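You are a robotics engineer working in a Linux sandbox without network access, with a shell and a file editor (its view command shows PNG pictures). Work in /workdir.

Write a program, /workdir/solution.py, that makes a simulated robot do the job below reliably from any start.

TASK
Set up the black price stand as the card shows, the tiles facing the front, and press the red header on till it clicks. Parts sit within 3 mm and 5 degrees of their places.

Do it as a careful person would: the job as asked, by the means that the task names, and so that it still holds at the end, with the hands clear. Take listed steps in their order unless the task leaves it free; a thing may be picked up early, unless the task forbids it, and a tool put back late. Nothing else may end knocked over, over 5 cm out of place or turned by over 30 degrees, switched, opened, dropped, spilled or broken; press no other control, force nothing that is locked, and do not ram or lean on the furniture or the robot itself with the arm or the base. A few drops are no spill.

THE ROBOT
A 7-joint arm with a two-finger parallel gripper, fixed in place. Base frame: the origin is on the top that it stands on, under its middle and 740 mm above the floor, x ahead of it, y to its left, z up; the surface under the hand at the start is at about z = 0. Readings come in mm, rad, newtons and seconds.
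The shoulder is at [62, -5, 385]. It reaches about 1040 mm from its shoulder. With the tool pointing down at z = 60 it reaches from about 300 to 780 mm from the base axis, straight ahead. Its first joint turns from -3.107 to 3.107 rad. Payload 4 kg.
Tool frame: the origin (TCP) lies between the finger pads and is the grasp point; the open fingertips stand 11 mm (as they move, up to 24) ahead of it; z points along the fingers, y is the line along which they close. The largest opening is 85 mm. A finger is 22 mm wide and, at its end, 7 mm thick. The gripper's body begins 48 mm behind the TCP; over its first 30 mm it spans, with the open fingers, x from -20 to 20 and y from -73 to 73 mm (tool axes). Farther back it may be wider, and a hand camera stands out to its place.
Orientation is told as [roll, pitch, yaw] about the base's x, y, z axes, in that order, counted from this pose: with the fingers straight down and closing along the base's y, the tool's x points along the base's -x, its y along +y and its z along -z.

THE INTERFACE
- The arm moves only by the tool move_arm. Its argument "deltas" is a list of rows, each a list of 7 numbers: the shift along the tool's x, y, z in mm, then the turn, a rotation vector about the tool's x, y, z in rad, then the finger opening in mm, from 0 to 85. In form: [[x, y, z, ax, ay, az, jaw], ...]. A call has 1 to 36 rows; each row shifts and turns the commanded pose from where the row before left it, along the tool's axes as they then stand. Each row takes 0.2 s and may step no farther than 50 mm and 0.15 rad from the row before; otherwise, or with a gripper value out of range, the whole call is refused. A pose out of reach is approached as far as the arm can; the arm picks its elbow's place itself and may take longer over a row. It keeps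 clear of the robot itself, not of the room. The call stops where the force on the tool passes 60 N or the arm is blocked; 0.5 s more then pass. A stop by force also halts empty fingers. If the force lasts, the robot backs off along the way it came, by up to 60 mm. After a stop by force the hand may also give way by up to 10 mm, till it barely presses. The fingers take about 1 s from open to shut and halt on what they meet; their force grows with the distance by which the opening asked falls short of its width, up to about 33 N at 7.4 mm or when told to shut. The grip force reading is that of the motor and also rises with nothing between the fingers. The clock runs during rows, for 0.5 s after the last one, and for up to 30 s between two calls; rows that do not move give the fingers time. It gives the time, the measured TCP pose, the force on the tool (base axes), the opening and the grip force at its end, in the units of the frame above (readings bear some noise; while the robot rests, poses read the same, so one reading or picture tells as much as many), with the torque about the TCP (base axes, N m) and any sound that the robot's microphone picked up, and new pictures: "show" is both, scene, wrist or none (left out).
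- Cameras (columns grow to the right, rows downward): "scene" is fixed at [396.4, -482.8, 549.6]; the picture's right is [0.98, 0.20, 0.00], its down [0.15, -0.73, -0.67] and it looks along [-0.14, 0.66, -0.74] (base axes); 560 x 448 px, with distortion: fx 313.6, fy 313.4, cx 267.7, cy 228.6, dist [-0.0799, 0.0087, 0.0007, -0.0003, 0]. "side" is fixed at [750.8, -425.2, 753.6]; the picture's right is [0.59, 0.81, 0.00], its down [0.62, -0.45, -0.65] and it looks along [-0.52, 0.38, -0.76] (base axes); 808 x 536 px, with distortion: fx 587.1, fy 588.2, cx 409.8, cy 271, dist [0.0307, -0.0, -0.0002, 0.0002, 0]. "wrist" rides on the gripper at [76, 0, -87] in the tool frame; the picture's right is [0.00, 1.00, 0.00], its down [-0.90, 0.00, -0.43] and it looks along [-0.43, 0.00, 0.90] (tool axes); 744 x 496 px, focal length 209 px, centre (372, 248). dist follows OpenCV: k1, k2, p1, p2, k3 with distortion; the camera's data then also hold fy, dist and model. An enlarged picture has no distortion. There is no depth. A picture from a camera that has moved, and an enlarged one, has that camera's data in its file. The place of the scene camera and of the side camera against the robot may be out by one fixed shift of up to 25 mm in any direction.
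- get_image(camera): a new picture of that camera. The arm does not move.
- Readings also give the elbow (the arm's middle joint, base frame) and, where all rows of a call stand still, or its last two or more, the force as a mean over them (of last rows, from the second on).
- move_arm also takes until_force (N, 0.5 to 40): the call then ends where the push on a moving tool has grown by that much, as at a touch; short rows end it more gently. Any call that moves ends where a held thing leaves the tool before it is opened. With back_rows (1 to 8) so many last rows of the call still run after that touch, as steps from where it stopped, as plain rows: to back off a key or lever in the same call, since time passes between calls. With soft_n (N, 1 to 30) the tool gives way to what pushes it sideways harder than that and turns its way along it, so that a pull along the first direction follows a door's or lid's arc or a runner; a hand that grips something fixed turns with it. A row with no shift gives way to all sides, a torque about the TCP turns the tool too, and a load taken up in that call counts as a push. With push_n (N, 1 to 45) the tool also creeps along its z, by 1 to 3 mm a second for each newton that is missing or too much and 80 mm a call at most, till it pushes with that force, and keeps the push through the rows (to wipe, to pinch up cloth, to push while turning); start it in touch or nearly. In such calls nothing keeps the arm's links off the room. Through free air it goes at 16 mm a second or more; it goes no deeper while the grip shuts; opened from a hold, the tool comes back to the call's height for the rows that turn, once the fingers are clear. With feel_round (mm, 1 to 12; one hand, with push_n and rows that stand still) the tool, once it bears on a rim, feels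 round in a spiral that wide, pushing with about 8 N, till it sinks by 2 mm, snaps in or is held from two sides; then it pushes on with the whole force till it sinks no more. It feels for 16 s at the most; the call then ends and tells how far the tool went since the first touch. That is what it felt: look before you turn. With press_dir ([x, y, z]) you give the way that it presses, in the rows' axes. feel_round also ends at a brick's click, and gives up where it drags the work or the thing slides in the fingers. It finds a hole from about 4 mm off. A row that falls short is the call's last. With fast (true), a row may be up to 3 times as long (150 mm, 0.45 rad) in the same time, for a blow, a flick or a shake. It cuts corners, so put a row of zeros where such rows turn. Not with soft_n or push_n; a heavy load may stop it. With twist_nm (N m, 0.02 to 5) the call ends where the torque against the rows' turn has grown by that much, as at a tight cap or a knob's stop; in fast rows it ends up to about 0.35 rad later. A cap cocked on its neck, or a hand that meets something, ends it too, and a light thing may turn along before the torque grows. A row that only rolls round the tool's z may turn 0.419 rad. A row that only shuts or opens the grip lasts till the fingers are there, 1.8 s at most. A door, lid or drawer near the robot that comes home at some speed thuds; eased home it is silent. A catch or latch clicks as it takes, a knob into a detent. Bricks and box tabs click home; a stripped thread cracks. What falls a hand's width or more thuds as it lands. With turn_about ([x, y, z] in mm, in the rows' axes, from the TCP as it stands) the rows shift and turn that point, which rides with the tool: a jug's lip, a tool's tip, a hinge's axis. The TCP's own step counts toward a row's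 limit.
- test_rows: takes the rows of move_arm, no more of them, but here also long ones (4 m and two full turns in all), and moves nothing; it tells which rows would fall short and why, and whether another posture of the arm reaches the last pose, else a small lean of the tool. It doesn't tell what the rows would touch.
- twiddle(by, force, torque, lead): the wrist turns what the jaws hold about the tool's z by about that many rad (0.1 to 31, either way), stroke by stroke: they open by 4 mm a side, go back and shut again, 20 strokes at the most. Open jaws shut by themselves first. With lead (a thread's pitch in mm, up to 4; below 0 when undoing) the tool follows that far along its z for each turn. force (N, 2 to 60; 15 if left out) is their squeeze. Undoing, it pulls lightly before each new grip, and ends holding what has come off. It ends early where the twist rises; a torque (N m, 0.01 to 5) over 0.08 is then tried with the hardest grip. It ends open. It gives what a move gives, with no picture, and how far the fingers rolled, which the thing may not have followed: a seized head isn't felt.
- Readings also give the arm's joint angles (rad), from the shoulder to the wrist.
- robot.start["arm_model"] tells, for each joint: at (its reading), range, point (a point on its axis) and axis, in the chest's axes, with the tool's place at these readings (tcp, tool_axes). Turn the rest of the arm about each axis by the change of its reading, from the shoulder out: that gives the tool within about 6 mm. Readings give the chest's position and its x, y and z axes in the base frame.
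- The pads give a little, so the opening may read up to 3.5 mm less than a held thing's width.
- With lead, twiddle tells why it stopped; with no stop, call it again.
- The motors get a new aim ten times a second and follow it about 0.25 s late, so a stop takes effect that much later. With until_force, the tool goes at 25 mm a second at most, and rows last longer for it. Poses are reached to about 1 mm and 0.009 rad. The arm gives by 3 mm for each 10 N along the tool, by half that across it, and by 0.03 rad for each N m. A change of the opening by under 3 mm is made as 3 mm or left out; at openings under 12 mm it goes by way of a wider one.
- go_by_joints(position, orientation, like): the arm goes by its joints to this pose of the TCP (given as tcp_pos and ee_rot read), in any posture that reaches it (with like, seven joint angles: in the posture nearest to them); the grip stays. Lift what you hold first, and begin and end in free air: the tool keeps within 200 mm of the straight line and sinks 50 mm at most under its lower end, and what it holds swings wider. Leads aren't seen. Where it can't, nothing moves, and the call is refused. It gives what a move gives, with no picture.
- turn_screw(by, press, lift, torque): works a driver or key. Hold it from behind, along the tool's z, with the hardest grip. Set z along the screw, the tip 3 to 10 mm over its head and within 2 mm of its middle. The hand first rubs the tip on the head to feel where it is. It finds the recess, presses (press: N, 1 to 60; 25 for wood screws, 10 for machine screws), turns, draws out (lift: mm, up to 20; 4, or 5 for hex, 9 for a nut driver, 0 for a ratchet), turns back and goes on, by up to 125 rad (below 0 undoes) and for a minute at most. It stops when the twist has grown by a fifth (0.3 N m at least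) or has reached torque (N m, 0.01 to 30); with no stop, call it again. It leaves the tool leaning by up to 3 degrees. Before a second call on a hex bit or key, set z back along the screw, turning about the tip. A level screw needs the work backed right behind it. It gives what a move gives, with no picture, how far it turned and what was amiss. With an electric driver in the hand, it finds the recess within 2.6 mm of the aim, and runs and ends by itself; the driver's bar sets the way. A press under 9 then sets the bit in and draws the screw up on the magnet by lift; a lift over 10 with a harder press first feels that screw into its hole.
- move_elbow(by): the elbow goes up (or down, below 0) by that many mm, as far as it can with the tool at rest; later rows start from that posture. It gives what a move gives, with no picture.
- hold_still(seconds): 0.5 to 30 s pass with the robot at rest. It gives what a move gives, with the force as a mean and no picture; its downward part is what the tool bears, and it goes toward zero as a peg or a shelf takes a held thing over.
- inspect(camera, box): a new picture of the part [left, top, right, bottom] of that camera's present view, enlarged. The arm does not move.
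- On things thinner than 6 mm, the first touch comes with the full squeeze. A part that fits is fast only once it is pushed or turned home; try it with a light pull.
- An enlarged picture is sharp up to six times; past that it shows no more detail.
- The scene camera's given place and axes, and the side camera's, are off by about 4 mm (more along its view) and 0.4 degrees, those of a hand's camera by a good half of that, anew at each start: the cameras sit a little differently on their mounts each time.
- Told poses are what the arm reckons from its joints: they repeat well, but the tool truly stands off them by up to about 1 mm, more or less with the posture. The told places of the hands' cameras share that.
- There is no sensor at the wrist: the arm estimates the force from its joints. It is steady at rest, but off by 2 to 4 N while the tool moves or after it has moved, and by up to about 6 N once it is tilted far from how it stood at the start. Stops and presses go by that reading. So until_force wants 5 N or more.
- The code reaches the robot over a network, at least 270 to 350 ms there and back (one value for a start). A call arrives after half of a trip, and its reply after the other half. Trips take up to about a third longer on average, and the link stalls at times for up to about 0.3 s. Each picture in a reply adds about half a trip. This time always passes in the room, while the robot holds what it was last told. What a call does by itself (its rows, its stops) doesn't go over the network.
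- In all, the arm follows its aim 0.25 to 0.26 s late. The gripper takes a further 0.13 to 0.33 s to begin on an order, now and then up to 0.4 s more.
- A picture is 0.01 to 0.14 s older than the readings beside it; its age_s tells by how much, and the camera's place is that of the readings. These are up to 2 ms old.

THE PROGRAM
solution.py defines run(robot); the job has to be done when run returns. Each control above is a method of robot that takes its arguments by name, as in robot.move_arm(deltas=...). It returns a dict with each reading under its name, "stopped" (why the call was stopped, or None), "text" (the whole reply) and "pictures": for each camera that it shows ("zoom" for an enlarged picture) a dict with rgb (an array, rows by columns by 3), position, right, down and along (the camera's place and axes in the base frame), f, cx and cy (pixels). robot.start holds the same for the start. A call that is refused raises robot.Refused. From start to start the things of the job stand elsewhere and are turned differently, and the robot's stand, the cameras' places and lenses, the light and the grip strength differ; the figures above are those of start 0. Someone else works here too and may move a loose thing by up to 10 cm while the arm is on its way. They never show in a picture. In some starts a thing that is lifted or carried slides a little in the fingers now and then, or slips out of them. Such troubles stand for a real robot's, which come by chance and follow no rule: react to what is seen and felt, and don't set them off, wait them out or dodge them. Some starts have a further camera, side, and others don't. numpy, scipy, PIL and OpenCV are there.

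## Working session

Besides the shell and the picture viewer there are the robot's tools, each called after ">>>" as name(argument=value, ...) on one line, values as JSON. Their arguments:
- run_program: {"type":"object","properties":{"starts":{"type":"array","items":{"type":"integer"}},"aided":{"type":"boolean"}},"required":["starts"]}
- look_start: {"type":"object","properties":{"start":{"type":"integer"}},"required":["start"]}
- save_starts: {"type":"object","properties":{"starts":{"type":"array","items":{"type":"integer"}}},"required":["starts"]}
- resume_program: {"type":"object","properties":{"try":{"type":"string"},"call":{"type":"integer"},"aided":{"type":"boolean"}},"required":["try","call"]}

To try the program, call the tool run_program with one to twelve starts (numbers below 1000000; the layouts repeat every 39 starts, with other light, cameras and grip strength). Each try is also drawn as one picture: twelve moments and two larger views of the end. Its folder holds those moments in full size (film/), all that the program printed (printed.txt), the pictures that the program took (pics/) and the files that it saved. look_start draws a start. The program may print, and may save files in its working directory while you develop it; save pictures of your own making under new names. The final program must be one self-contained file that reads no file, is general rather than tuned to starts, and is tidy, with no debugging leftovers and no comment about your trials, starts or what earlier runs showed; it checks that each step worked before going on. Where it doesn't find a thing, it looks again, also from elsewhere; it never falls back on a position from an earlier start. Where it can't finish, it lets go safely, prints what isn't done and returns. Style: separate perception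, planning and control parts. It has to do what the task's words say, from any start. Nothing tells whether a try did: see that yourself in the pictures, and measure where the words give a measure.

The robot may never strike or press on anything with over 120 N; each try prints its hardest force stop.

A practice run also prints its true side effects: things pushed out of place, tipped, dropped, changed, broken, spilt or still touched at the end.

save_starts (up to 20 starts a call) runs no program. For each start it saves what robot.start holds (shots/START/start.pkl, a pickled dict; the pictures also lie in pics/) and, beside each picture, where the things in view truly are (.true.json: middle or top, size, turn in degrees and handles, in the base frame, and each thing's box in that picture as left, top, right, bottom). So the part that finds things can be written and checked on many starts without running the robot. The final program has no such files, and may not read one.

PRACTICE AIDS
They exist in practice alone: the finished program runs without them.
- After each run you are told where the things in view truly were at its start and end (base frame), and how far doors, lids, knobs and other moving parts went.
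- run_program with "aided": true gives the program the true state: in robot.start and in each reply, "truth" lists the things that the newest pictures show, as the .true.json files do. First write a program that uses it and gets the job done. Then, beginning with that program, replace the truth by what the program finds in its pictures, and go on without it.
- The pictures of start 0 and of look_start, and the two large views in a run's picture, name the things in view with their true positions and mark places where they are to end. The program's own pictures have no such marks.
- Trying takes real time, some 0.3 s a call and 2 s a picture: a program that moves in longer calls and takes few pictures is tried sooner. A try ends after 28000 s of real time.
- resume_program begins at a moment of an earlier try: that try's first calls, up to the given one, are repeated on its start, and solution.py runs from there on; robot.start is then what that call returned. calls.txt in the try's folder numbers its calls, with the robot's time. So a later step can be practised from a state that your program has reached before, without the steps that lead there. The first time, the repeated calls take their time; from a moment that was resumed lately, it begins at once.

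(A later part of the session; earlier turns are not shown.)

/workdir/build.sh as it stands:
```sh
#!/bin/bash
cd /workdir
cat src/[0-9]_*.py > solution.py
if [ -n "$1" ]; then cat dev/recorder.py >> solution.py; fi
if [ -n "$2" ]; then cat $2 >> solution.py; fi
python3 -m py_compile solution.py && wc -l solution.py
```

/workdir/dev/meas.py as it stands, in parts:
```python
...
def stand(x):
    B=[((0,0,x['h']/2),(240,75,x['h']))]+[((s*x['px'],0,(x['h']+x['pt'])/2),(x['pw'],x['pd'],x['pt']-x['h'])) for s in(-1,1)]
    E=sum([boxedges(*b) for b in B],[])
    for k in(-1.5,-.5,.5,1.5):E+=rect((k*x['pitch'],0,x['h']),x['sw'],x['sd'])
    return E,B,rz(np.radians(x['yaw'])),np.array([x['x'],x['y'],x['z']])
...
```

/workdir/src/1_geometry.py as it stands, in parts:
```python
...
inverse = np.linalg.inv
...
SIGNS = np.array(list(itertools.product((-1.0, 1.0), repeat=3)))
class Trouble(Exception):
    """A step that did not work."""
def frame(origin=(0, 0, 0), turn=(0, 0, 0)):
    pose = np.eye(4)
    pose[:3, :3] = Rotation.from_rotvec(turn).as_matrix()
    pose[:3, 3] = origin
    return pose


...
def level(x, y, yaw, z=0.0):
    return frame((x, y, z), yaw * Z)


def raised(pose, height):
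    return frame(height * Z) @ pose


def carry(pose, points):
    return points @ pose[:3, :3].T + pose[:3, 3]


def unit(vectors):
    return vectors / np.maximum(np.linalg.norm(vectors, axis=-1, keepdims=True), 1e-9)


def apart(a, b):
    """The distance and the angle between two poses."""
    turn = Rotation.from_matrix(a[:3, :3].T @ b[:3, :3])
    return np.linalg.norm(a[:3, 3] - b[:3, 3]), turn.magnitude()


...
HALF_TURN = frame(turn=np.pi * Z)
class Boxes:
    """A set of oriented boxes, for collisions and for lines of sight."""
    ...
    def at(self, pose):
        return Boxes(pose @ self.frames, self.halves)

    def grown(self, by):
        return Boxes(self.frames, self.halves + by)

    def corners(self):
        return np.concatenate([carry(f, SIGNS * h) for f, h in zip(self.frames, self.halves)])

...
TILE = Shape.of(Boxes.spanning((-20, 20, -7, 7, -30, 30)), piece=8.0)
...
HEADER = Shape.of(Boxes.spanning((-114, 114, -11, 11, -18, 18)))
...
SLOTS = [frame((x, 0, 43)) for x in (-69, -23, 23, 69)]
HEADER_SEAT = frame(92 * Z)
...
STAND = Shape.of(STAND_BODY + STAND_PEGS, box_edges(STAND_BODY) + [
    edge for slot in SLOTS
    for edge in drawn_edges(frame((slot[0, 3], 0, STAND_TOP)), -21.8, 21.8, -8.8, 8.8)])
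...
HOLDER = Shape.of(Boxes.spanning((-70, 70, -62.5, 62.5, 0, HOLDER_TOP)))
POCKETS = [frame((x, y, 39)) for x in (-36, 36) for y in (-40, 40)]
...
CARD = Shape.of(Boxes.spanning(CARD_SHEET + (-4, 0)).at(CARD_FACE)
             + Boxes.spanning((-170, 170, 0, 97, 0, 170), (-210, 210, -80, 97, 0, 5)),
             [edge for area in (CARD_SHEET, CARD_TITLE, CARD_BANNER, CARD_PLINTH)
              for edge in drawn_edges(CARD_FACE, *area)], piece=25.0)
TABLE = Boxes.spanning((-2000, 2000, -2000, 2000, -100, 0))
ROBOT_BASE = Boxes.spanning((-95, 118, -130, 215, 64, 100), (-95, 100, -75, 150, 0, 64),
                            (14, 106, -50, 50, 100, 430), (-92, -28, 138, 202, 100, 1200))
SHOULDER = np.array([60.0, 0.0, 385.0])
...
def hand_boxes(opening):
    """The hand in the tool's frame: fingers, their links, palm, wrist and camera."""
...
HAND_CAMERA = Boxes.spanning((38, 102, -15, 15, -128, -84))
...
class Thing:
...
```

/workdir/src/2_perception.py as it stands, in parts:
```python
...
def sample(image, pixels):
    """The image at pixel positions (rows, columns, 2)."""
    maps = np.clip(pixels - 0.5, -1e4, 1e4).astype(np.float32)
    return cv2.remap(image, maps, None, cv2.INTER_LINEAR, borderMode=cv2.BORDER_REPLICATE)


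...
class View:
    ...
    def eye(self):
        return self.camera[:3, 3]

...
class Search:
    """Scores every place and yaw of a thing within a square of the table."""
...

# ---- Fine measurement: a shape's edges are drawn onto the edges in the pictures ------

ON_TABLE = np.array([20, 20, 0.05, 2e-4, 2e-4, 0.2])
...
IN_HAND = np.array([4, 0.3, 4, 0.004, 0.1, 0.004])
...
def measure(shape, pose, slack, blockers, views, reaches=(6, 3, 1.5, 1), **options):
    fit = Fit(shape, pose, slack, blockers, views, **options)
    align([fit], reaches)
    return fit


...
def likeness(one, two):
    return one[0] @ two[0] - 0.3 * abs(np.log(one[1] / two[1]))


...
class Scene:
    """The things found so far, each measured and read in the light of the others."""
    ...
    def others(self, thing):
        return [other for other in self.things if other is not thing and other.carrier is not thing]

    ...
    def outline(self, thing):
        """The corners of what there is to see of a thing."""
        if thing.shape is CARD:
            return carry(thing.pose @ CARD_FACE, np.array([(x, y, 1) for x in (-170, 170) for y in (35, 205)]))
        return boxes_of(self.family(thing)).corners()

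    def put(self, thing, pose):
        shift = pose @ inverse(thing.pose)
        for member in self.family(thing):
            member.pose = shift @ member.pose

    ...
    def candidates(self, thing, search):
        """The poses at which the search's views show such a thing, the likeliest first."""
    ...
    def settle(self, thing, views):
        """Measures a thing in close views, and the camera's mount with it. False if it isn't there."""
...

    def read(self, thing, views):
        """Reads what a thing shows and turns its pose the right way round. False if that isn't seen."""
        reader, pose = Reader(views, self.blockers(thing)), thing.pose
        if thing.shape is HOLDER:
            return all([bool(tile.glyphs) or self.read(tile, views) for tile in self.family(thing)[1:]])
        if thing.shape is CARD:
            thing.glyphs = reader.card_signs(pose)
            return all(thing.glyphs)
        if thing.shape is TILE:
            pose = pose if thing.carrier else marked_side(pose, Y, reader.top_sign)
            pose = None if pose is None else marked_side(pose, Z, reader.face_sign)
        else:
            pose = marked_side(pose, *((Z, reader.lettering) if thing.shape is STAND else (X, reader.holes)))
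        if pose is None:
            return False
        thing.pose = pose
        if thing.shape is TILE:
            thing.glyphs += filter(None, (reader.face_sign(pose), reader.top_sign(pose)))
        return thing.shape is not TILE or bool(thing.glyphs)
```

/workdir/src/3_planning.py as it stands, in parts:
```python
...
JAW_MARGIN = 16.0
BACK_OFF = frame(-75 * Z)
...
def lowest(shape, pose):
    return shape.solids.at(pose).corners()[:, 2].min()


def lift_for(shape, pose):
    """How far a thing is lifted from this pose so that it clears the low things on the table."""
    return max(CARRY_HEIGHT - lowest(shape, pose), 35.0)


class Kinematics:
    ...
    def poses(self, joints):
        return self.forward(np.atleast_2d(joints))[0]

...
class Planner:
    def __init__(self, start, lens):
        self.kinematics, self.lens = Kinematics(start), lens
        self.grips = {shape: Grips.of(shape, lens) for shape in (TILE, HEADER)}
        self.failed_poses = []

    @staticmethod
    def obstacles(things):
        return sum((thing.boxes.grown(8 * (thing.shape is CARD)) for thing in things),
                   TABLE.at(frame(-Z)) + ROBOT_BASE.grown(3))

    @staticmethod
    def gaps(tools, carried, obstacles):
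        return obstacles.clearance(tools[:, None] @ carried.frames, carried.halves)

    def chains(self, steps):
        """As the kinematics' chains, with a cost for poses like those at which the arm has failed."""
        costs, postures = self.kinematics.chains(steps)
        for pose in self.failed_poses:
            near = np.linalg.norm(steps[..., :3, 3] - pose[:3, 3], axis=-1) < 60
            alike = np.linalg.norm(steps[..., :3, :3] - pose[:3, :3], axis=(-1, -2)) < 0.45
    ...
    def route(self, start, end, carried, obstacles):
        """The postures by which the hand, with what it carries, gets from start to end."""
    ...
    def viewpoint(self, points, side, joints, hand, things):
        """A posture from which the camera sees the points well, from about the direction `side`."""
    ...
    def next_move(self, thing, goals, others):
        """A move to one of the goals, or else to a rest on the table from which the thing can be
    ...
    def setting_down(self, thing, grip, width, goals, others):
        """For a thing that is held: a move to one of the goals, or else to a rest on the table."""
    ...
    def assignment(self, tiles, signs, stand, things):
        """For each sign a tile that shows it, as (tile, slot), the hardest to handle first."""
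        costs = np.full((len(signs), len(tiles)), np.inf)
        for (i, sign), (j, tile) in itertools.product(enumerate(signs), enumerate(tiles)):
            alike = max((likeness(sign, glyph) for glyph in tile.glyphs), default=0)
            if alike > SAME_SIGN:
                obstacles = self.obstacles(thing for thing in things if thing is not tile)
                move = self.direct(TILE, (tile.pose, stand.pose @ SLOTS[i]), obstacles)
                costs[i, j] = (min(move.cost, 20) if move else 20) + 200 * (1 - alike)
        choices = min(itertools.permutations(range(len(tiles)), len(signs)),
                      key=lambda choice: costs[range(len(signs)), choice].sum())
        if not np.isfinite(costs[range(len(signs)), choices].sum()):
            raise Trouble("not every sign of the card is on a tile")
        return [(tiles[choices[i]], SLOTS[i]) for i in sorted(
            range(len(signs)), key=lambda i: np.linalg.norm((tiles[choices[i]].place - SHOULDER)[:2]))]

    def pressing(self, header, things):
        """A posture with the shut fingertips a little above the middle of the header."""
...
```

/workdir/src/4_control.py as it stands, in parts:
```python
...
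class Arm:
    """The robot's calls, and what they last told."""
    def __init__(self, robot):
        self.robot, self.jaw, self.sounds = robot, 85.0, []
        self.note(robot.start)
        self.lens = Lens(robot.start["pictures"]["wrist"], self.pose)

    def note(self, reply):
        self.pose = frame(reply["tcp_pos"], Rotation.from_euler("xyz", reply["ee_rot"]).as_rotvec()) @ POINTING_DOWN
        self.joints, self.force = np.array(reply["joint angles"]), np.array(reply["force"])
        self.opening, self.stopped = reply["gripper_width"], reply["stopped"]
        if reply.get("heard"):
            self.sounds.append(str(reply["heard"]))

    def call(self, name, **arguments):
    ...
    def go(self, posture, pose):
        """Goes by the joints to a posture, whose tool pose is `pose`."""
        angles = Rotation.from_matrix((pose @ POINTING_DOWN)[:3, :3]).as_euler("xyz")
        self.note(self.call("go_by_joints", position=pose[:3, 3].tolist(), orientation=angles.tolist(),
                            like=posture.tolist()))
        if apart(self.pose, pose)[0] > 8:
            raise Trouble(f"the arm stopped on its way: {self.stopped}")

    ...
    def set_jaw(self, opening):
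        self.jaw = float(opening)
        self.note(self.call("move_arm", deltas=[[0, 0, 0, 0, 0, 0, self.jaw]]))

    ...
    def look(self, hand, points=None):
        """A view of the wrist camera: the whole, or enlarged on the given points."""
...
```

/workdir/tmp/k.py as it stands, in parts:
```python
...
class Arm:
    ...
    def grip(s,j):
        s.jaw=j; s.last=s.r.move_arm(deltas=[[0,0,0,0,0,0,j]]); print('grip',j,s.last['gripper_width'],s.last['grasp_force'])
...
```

```bash
cd /workdir && sed -i '/^        log(/d' src/2_perception.py && sed -i 's/+ 200 \* (1 - alike)/+ 20 * (1 - alike)/' src/3_planning.py && cat > src/5_job.py <<'EOF'


# ======================================================================================
# The job
# ======================================================================================

class Job:
    ATTEMPTS = 8
    TOUCH = 10.0

    def __init__(self, robot):
        self.arm = Arm(robot)
        self.scene = Scene(self.arm.lens)
        self.planner = Planner(robot.start, self.arm.lens)
        camera = robot.start["pictures"]["scene"]
        aim = camera["position"] - camera["along"] * camera["position"][2] / camera["along"][2]
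        self.azimuth = np.arctan2(*(aim - SHOULDER)[1::-1])
        self.card = Thing("card", CARD, np.eye(4))
        self.stand = Thing("stand", STAND, np.eye(4))
        self.header = Thing("header", HEADER, np.eye(4))
        self.held = self.grip = self.width = None
        self.missing = []
        self.undone = [f"tile {k + 1} in its slot" for k in range(len(SLOTS))] + ["header pressed on"]

    # ---- Getting about and looking ---------------------------------------------------

    def hand(self):
        """The hand and what it holds, in the tool's frame."""
        boxes = hand_boxes(self.arm.opening)
        return boxes + self.held.shape.solids.at(inverse(self.grip)) if self.held else boxes

    def travel(self, posture):
        obstacles = self.planner.obstacles(self.scene.things)
        if self.card not in self.scene.things:
            obstacles += TABLE.at(frame(300 * Z))
        try:
            for hop in self.planner.route(self.arm.joints, posture, self.hand() + HAND_CAMERA, obstacles):
                self.arm.go(hop, self.planner.kinematics.poses(hop)[0])
        except Trouble:
            if not self.has_lost_hold():
                self.planner.failed_poses.append(self.planner.kinematics.poses(posture)[0])
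            raise

    def creep(self, target):
        """Moves on a straight line that should be free."""
        self.arm.move(target, until_force=self.TOUCH + 5 * bool(self.held))
        if self.has_lost_hold():
            raise Trouble(f"the {self.held.name} slipped out of the fingers")
        if apart(self.arm.pose, target)[0] > 3:
            self.planner.failed_poses.append(target)
            raise Trouble(f"the hand fell short: {self.arm.stopped}")

    def look_from(self, side, points):
        for tries_left in (2, 1, 0):
            try:
                self.travel(self.planner.viewpoint(points, side, self.arm.joints, self.hand(), self.scene.things))
                return self.arm.look(self.hand(), points)
            except Trouble:
                if not tries_left or self.has_lost_hold():
                    raise

    def overview(self, azimuth):
        if self.arm.pose[2, 3] < 390 and not self.scene.things:
            self.arm.move(raised(self.arm.pose, 400 - self.arm.pose[2, 3]), 30)
        views = []
        for posture in self.planner.overview(azimuth, self.arm.joints):
            self.travel(posture)
            views.append(self.arm.look(self.hand()))
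        return Search(views, self.arm.pose[:3, 3], 600, 6, ROBOT_BASE)

    # ---- Finding things --------------------------------------------------------------

    def study(self, thing):
        """Looks at a thing from one side after another till it is measured and read."""
        turns = (0, 0.7, -0.7) if thing.shape is CARD else (0, np.pi, 0.7, 0.7 + np.pi, -0.7, np.pi - 0.7)
        length = max(thing.pose[:3, :2].T, key=lambda axis: np.linalg.norm(axis[:2]) + 0.1 * (axis == thing.pose[:3, 0]).all())
        views = []
        for turn in turns:
            views.append(self.look_from(carry(frame(turn=turn * Z), np.cross(length, Z)), self.scene.outline(thing)))
            if thing.shape is CARD:
                self.scene.put(thing, self.scene.fit(thing, thing.pose, views, ON_TABLE, (10, 6, 3)).pose)
            elif len(views) < 2:
                continue
            elif not self.scene.settle(thing, views):
                return False
            if self.scene.read(thing, views):
                return True
        return thing.shape is HOLDER

    def find(self, thing, search, load=()):
        """Tries the likeliest places for a thing and keeps it in the scene if it is at one of them."""
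        newcomers = [member for member in (thing, *load) if member not in self.scene.things]
        self.scene.things += newcomers
        for merit, pose in self.scene.candidates(thing, search)[:3]:
            self.scene.put(thing, pose)
            if self.study(thing):
                return True
        self.scene.things = [member for member in self.scene.things if member not in newcomers]
        return False

    def survey(self):
        """Finds and reads the card, the holders with their tiles, the header and the stand."""
        holders = [Thing("tile holder", HOLDER, np.eye(4)) for _ in range(2)]
        wanted = [*holders, self.header, self.stand]
        for turn in (0, 0.6, -0.6, 1.4, -1.4, 0):
            search = self.overview(np.clip(self.azimuth + turn, -2.2, 2.2))
            if self.card not in self.scene.things:
                merit, self.card.pose = max(self.scene.candidates(self.card, search), default=(0, np.eye(4)),
                                            key=lambda entry: entry[0])
                if merit < 1.5:
                    continue
                self.scene.things.append(self.card)
            wanted = [thing for thing in wanted if not self.find(thing, search, [
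                Thing("tile", TILE, thing.pose @ pocket, thing) for pocket in POCKETS if thing.shape is HOLDER])]
            if not wanted:
                if self.study(self.card):
                    return
                self.scene.things.remove(self.card)
        raise Trouble(f"the {(wanted or [self.card])[0].name} was not found")

    def find_again(self, thing):
        """Searches round the place where a thing was last known to be, then farther afield."""
        place, last = thing.place * (1, 1, 0), thing.pose
        for half in (110, 220):
            reach = half + np.linalg.norm(thing.shape.solids.corners()[:, :2], axis=1).max() / 2
            area = place + reach * SIGNS * (1, 1, 0)
            toward = unit((SHOULDER - place) * (1, 1, 0))
            views = [self.look_from(sign * np.cross(toward, Z), area) for sign in (1, -1)]
            step = 2.5 if thing.shape is TILE else 4
            if self.find(thing, Search(views, place, half, step, ROBOT_BASE + self.card.boxes)):
                return
            self.scene.put(thing, last)
        if not self.find(thing, self.overview(self.azimuth)):
            self.scene.put(thing, last)
            raise Trouble(f"the {thing.name} was not found again")

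    def confirm(self, *things):
        """Measures things once more from where the hand is."""
        view = self.arm.look(self.hand(), self.scene.outline(things[0]))
        for thing in things:
            if not self.scene.confirm(thing, view):
                thing.carrier = None
                self.missing.append(thing)
                raise Trouble(f"the {thing.name} is not where it was")

    # ---- Picking and placing ---------------------------------------------------------

    def has_lost_hold(self):
        return self.held is not None and self.arm.opening < self.width - 5

    def pick(self, thing, move):
        self.arm.set_jaw(move.width + JAW_MARGIN)
        self.travel(move.before_pick)
        for distance in (30, 0):
            self.confirm(*filter(None, (thing.carrier, thing)))
            self.creep(thing.pose @ move.grip @ frame(-distance * Z))
        self.arm.set_jaw(0)
        if abs(self.arm.opening - move.width) > 4:
            raise Trouble(f"the fingers did not shut on the {thing.name}")
        self.held, self.grip, self.width, thing.carrier = thing, move.grip, move.width, None
        self.scene.things.remove(thing)
        self.creep(raised(self.arm.pose, lift_for(thing.shape, thing.pose)))

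    def measure_grip(self):
        """Looks how the held thing now sits in the fingers."""
        thing = self.held
        thing.pose = self.arm.pose @ inverse(self.grip)
        view = self.arm.look(hand_boxes(self.arm.opening), thing.boxes.grown(8).corners())
        self.grip = inverse(self.scene.in_hand(thing, view)) @ view.tool

    def place(self, goals):
        thing = self.held
        self.measure_grip()
        move = self.planner.setting_down(thing, self.grip, self.width, goals, self.scene.things)
        self.travel(move.before_place)
        carrier = self.stand if lowest(thing.shape, move.goal) > 5 else None
        goal, seat = move.goal, inverse(self.stand.pose) @ move.goal
        for height in (22, 20):
            if carrier:
                self.confirm(carrier)
                goal = carrier.pose @ seat
            self.measure_grip()
            self.creep(raised(goal, height) @ self.grip)
        self.arm.move(raised(goal, -2) @ self.grip, 1.5, until_force=self.TOUCH)
        if self.has_lost_hold() or (self.arm.pose @ inverse(self.grip))[2, 3] > goal[2, 3] + 4:
            raise Trouble(f"the {thing.name} did not go down into its place")
        thing.pose, thing.carrier = goal, carrier
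        self.release()
        self.confirm(*filter(None, (carrier, thing)))

    def release(self):
        self.arm.set_jaw(self.width + JAW_MARGIN)
        self.scene.things.append(self.held)
        self.held = None
        self.creep(self.arm.pose @ BACK_OFF)

    def recover(self):
        """After a trouble: takes note of a thing that was lost, and gets the hand into free air."""
        if self.has_lost_hold():
            self.held.pose = self.arm.pose @ inverse(self.grip)
            self.missing.append(self.held)
            self.held = None
        if self.held is None:
            self.arm.set_jaw(np.clip(self.arm.opening + 10, 30, 85) if self.arm.jaw == 0 else self.arm.jaw)
        if self.arm.pose[2, 3] < 135:
            way = Z if self.held else -self.arm.pose[:3, 2]
            self.arm.move(frame(min(way[2] ** -1 * (140 - self.arm.pose[2, 3]), 100) * way) @ self.arm.pose, until_force=20)

    def persist(self, step, *arguments):
        """Repeats a step till it tells that it is done."""
        for _ in range(self.ATTEMPTS):
            try:
                while self.missing:
                    self.find_again(self.missing[0])
                    self.missing.pop(0)
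                if step(*arguments):
                    return
            except Trouble as trouble:
                print(f"Trying again: {trouble}.")
                self.recover()
        raise Trouble("a step kept failing")

    def is_seated(self, thing, seats):
        misses = [apart(thing.pose, self.stand.pose @ seat) for seat in seats]
        return thing is not self.held and any(distance < 3 and angle < 0.06 for distance, angle in misses)

    def deliver(self, thing, seats):
        """Takes a thing one move nearer to its seat on the stand."""
        goals = [self.stand.pose @ seat for seat in seats]
        if self.held is None and not self.is_seated(thing, seats):
            move = self.planner.next_move(thing, goals, self.scene.others(thing))
            self.pick(thing, move)
            goals = [move.goal]
        if self.held:
            self.place(goals)
        return self.is_seated(thing, seats)

    def press(self):
        """Presses on the middle of the header with the shut fingers and listens for the click."""
        if self.arm.has_clicked:
            return True
        self.arm.set_jaw(0)
        self.travel(self.planner.pressing(self.header, self.scene.things))
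        self.confirm(self.stand, self.header)
        above = self.arm.pose
        self.creep(raised(above, -25))
        for force in (30, 40):
            if not self.arm.has_clicked:
                self.arm.move(raised(above, -62), 1.5, until_force=force)
                self.arm.move(raised(above, -30))
        self.arm.move(above)
        return self.arm.has_clicked

    def work(self):
        self.survey()
        tiles = [thing for thing in self.scene.things if thing.shape is TILE]
        for tile, k in self.planner.assignment(tiles, self.card.glyphs, self.stand, self.scene.things):
            self.persist(self.deliver, tile, [SLOTS[k]])
            self.undone.remove(f"tile {k + 1} in its slot")
        self.persist(self.deliver, self.header, [HEADER_SEAT, HEADER_SEAT @ HALF_TURN])
        self.persist(self.press)
        self.undone.clear()
        self.study(self.stand)


def run(robot):
    job = Job(robot)
    try:
        job.work()
        print("The price stand is set up as the card shows, and the header has clicked on.")
    except Trouble as trouble:
        print(f"Stopped, as {trouble}. Not done: {', '.join(job.undone)}.")
EOF
python3 - <<'EOF'
p='/workdir/src/3_planning.py'; s=open(p).read()
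s=s.replace("as (tile, slot), the hardest to handle first.","as (tile, number of its slot), the nearest to the robot first.")
s=s.replace("return [(tiles[choices[i]], SLOTS[i]) for i in sorted(","return [(tiles[choices[i]], i) for i in sorted(")
open(p,'w').write(s)
p='/workdir/src/2_perception.py'; s=open(p).read()
s=s.replace('''    def read(self, thing, views):''','''    @staticmethod
    def in_hand(thing, view):
        """The pose of a held thing, which may have slid and turned between the pads."""
        fit = measure(thing.shape, thing.pose, IN_HAND, Boxes(), [view], (4, 2, 1, 1), axes=view.tool, hand_margin=0.5)
        return fit.pose

    def read(self, thing, views):''')
open(p,'w').write(s)
p='/workdir/src/4_control.py'; s=open(p).read()
s=s.replace("self.robot, self.jaw, self.sounds = robot, 85.0, []","self.robot, self.jaw, self.has_clicked = robot, 85.0, False")
s=s.replace('''        if reply.get("heard"):
            self.sounds.append(str(reply["heard"]))
''','''        self.has_clicked |= any(word in str(reply.get("heard")) for word in ("snap", "click"))
''')
open(p,'w').write(s)
EOF
cat > dev/recorder.py <<'EOF'


# ---------------- dev only: tracing ----------------
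import pickle as _pickle, time as _time, traceback as _tb
np.set_printoptions(precision=2, suppress=True, linewidth=200)
_LOG = open("trace.txt", "w") if __name__ != "solution" else None
_REC = dict(events=[]); _TRUTH = {}; _N = [0]
def _say(*a):
    if _LOG: print(f"[{_N[0]:3d}]", *a, file=_LOG, flush=True)
def _p(pose):
    return "(%.1f %.1f %.1f y%.1f t%.1f)" % (*pose[:3, 3], np.degrees(np.arctan2(pose[1, 0], pose[0, 0])), np.degrees(np.arccos(np.clip(pose[2, 2], -1, 1))))
def _near(pose, shape):
    best = None
    c = carry(pose, np.array([0, 0, {STAND: 42, HOLDER: 9}.get(shape, 0)], float))
    key = {STAND: "stand", HOLDER: "holder", HEADER: "header", CARD: "card"}.get(shape, " tile")
    for t in _TRUTH.get("now") or []:
        if key in t["name"] and "centre" in t:
            d = c - t["centre"]
            if best is None or np.linalg.norm(d) < np.linalg.norm(best[0]): best = d, t
    if best is None: return ""
    d, t = best
    return "err[%.1f %.1f %.1f y%.1f tilt%s]" % (*(d @ level(0, 0, np.radians(t["yaw"]))[:3, :3]), (np.degrees(np.arctan2(pose[1, 0], pose[0, 0])) - t["yaw"] + 90) % 180 - 90, t.get("tilt"))
def _kind(shape):
    return {STAND: "stand", HOLDER: "holder", HEADER: "header", CARD: "card", TILE: "tile"}.get(shape, "?")
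def _wrap(cls, name, after=None, before=None):
    raw = cls.__dict__[name]; f = getattr(cls, name)
    def g(*a, **k):
        if before: before(*a, **k)
        r = f(*a, **k)
        if after: after(r, *a, **k)
        return r
    setattr(cls, name, staticmethod(g) if isinstance(raw, staticmethod) else g)
_LAST = {}
_align = align
def align(fits, reaches, lens=None):
    _align(fits, reaches, lens); _LAST["fit"] = fits[-1]
def _fit():
    f = _LAST["fit"]; return "m%.2f %s tw%s" % (f.match, getattr(f, "shares", ""), np.r_[f.twist[:3], np.degrees(f.twist[3:])])
def _call_after(r, self, name, **k):
    _N[0] += 1
    if r.get("truth"): _TRUTH["now"] = r["truth"]
    if name in ("get_image", "inspect"): return
    _say("   ", name, {a: b for a, b in k.items() if a not in ("deltas", "like", "position", "orientation")}, np.array(r["tcp_pos"]), "F", np.array(r["force"]), "w", r["gripper_width"], "STOP " + str(r["stopped"]) if r["stopped"] else "", "HEARD " + str(r["heard"]) if r.get("heard") else "")
def _ev(kind, thing, views, **more):
    _REC["events"].append(dict(n=_N[0], kind=kind, shape=_kind(thing.shape), pose=thing.pose.copy(), truth=_TRUTH.get("now"), tools=[v.tool for v in views], **more))
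_wrap(Arm, "call", _call_after)
_wrap(Scene, "candidates", lambda r, s, t, se: _say("candidates", t.name, " ".join("%.2f%s" % (m, _p(p)) for m, p in r[:4])))
_wrap(Scene, "settle", lambda r, s, t, v: _say("settle", t.name, r, _p(t.pose), _fit(), _near(t.pose, t.shape), "lens", s.lens.twist[:3], np.degrees(s.lens.twist[3:])))
_wrap(Scene, "confirm", lambda r, s, t, v: _say("confirm", t.name, r, _p(t.pose), _fit(), _near(t.pose, t.shape)),
      lambda s, t, v: _ev("confirm", t, [v], lens=s.lens.twist, opening=_JOB[0].arm.opening, grip=_JOB[0].grip, held=_JOB[0].held and _kind(_JOB[0].held.shape),
                          things=[(_kind(o.shape), o.pose, o is t, o.carrier is t) for o in s.things]))
_wrap(Scene, "in_hand", lambda r, *a: _say("in_hand", a[-2].name, _fit(), _near(r, a[-2].shape)),
      lambda *a: _ev("in_hand", a[-2], [a[-1]], lens=a[-1].lens.twist, opening=_JOB[0].arm.opening))
_wrap(Scene, "read", lambda r, s, t, v: t.carrier or _say("read", t.name, r, _p(t.pose)))
_wrap(Planner, "next_move", lambda m, s, t, *a: _say("move", t.name, _p(t.pose), "->", _p(m.goal), "cost %.1f w%d" % (m.cost, m.width), "lean %.0f/%.0f" % tuple(np.degrees(np.arccos(np.clip(-(p @ m.grip)[2, 2], -1, 1))) for p in (t.pose, m.goal)), "grip", m.grip[:3, 3]))
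_wrap(Planner, "assignment", lambda r, s, tiles, signs, *a: _say("likeness", np.array([[max([likeness(g, h) for h in t.glyphs], default=0) for t in tiles] for g in signs]).round(2).tolist(), [k for _, k in r]))
_JOB = []
_wrap(Job, "work", None, lambda j: _JOB.append(j))
_wrap(Job, "recover", None, lambda j: _say("RECOVER", _tb.format_exc().strip().splitlines()[-1]))
_run = run
def run(robot):
    t = _time.process_time()
    try:
        _run(robot)
    finally:
        print("calls", _N[0], "cpu %.0f" % (_time.process_time() - t))
        _pickle.dump(_REC, open("rec.pkl", "wb"))
EOF
./build.sh dev
```

```text
1552 solution.py
```

>>> run_program(starts=[1], aided=true)

```text
start 1: the program ran to its end; ended at 365 s after 150 calls; force stops 0; side effects: none; picture: runs/013_start1/film.png
truly, at the start (base frame, mm): price stand middle [433.0, 48.0, 42.0], turned -140.0 degrees; currency tile middle [651.0, 158.0, 39.0], turned -154.0 degrees; number two tile middle [681.0, 261.0, 39.0], turned -154.0 degrees; number six tile middle [241.0, -138.0, 39.0], turned -143.0 degrees; number two tile middle [232.0, -246.0, 39.0], turned -143.0 degrees; sale header middle [533.0, -14.0, 18.0], turned -148.0 degrees; price change card middle [664.0, -124.0, 133.0], turned -138.0 degrees; number nine tile middle [616.0, 230.0, 39.0], turned -154.0 degrees; number three tile middle [716.0, 189.0, 39.0], turned -154.0 degrees; number nine tile middle [289.0, -202.0, 39.0], turned -143.0 degrees; tile holder middle [666.0, 210.0, 9.0], turned -154.0 degrees; tile holder middle [236.0, -192.0, 9.0], turned -143.0 degrees
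truly, at the end (base frame, mm): price stand middle [433.0, 48.0, 42.0], turned -140.0 degrees; currency tile middle [487.0, 92.0, 43.0], turned -140.0 degrees; number two tile middle [452.0, 62.0, 43.0], turned -140.0 degrees; number six tile middle [416.0, 33.0, 43.0], turned -140.0 degrees; number two tile middle [380.0, 4.0, 43.0], turned -140.0 degrees; sale header middle [433.0, 48.0, 92.0], turned 40.0 degrees; number nine tile middle [289.0, -202.0, 39.0], turned -143.0 degrees; number four tile middle [183.0, -182.0, 39.0], turned -143.0 degrees; tile holder middle [236.0, -192.0, 9.0], turned -143.0 degrees; price change card middle [664.0, -124.0, 133.0], turned -138.0 degrees
Trying again: the hand fell short: None.
The price stand is set up as the card shows, and the header has clicked on.
calls 150 cpu 32
```

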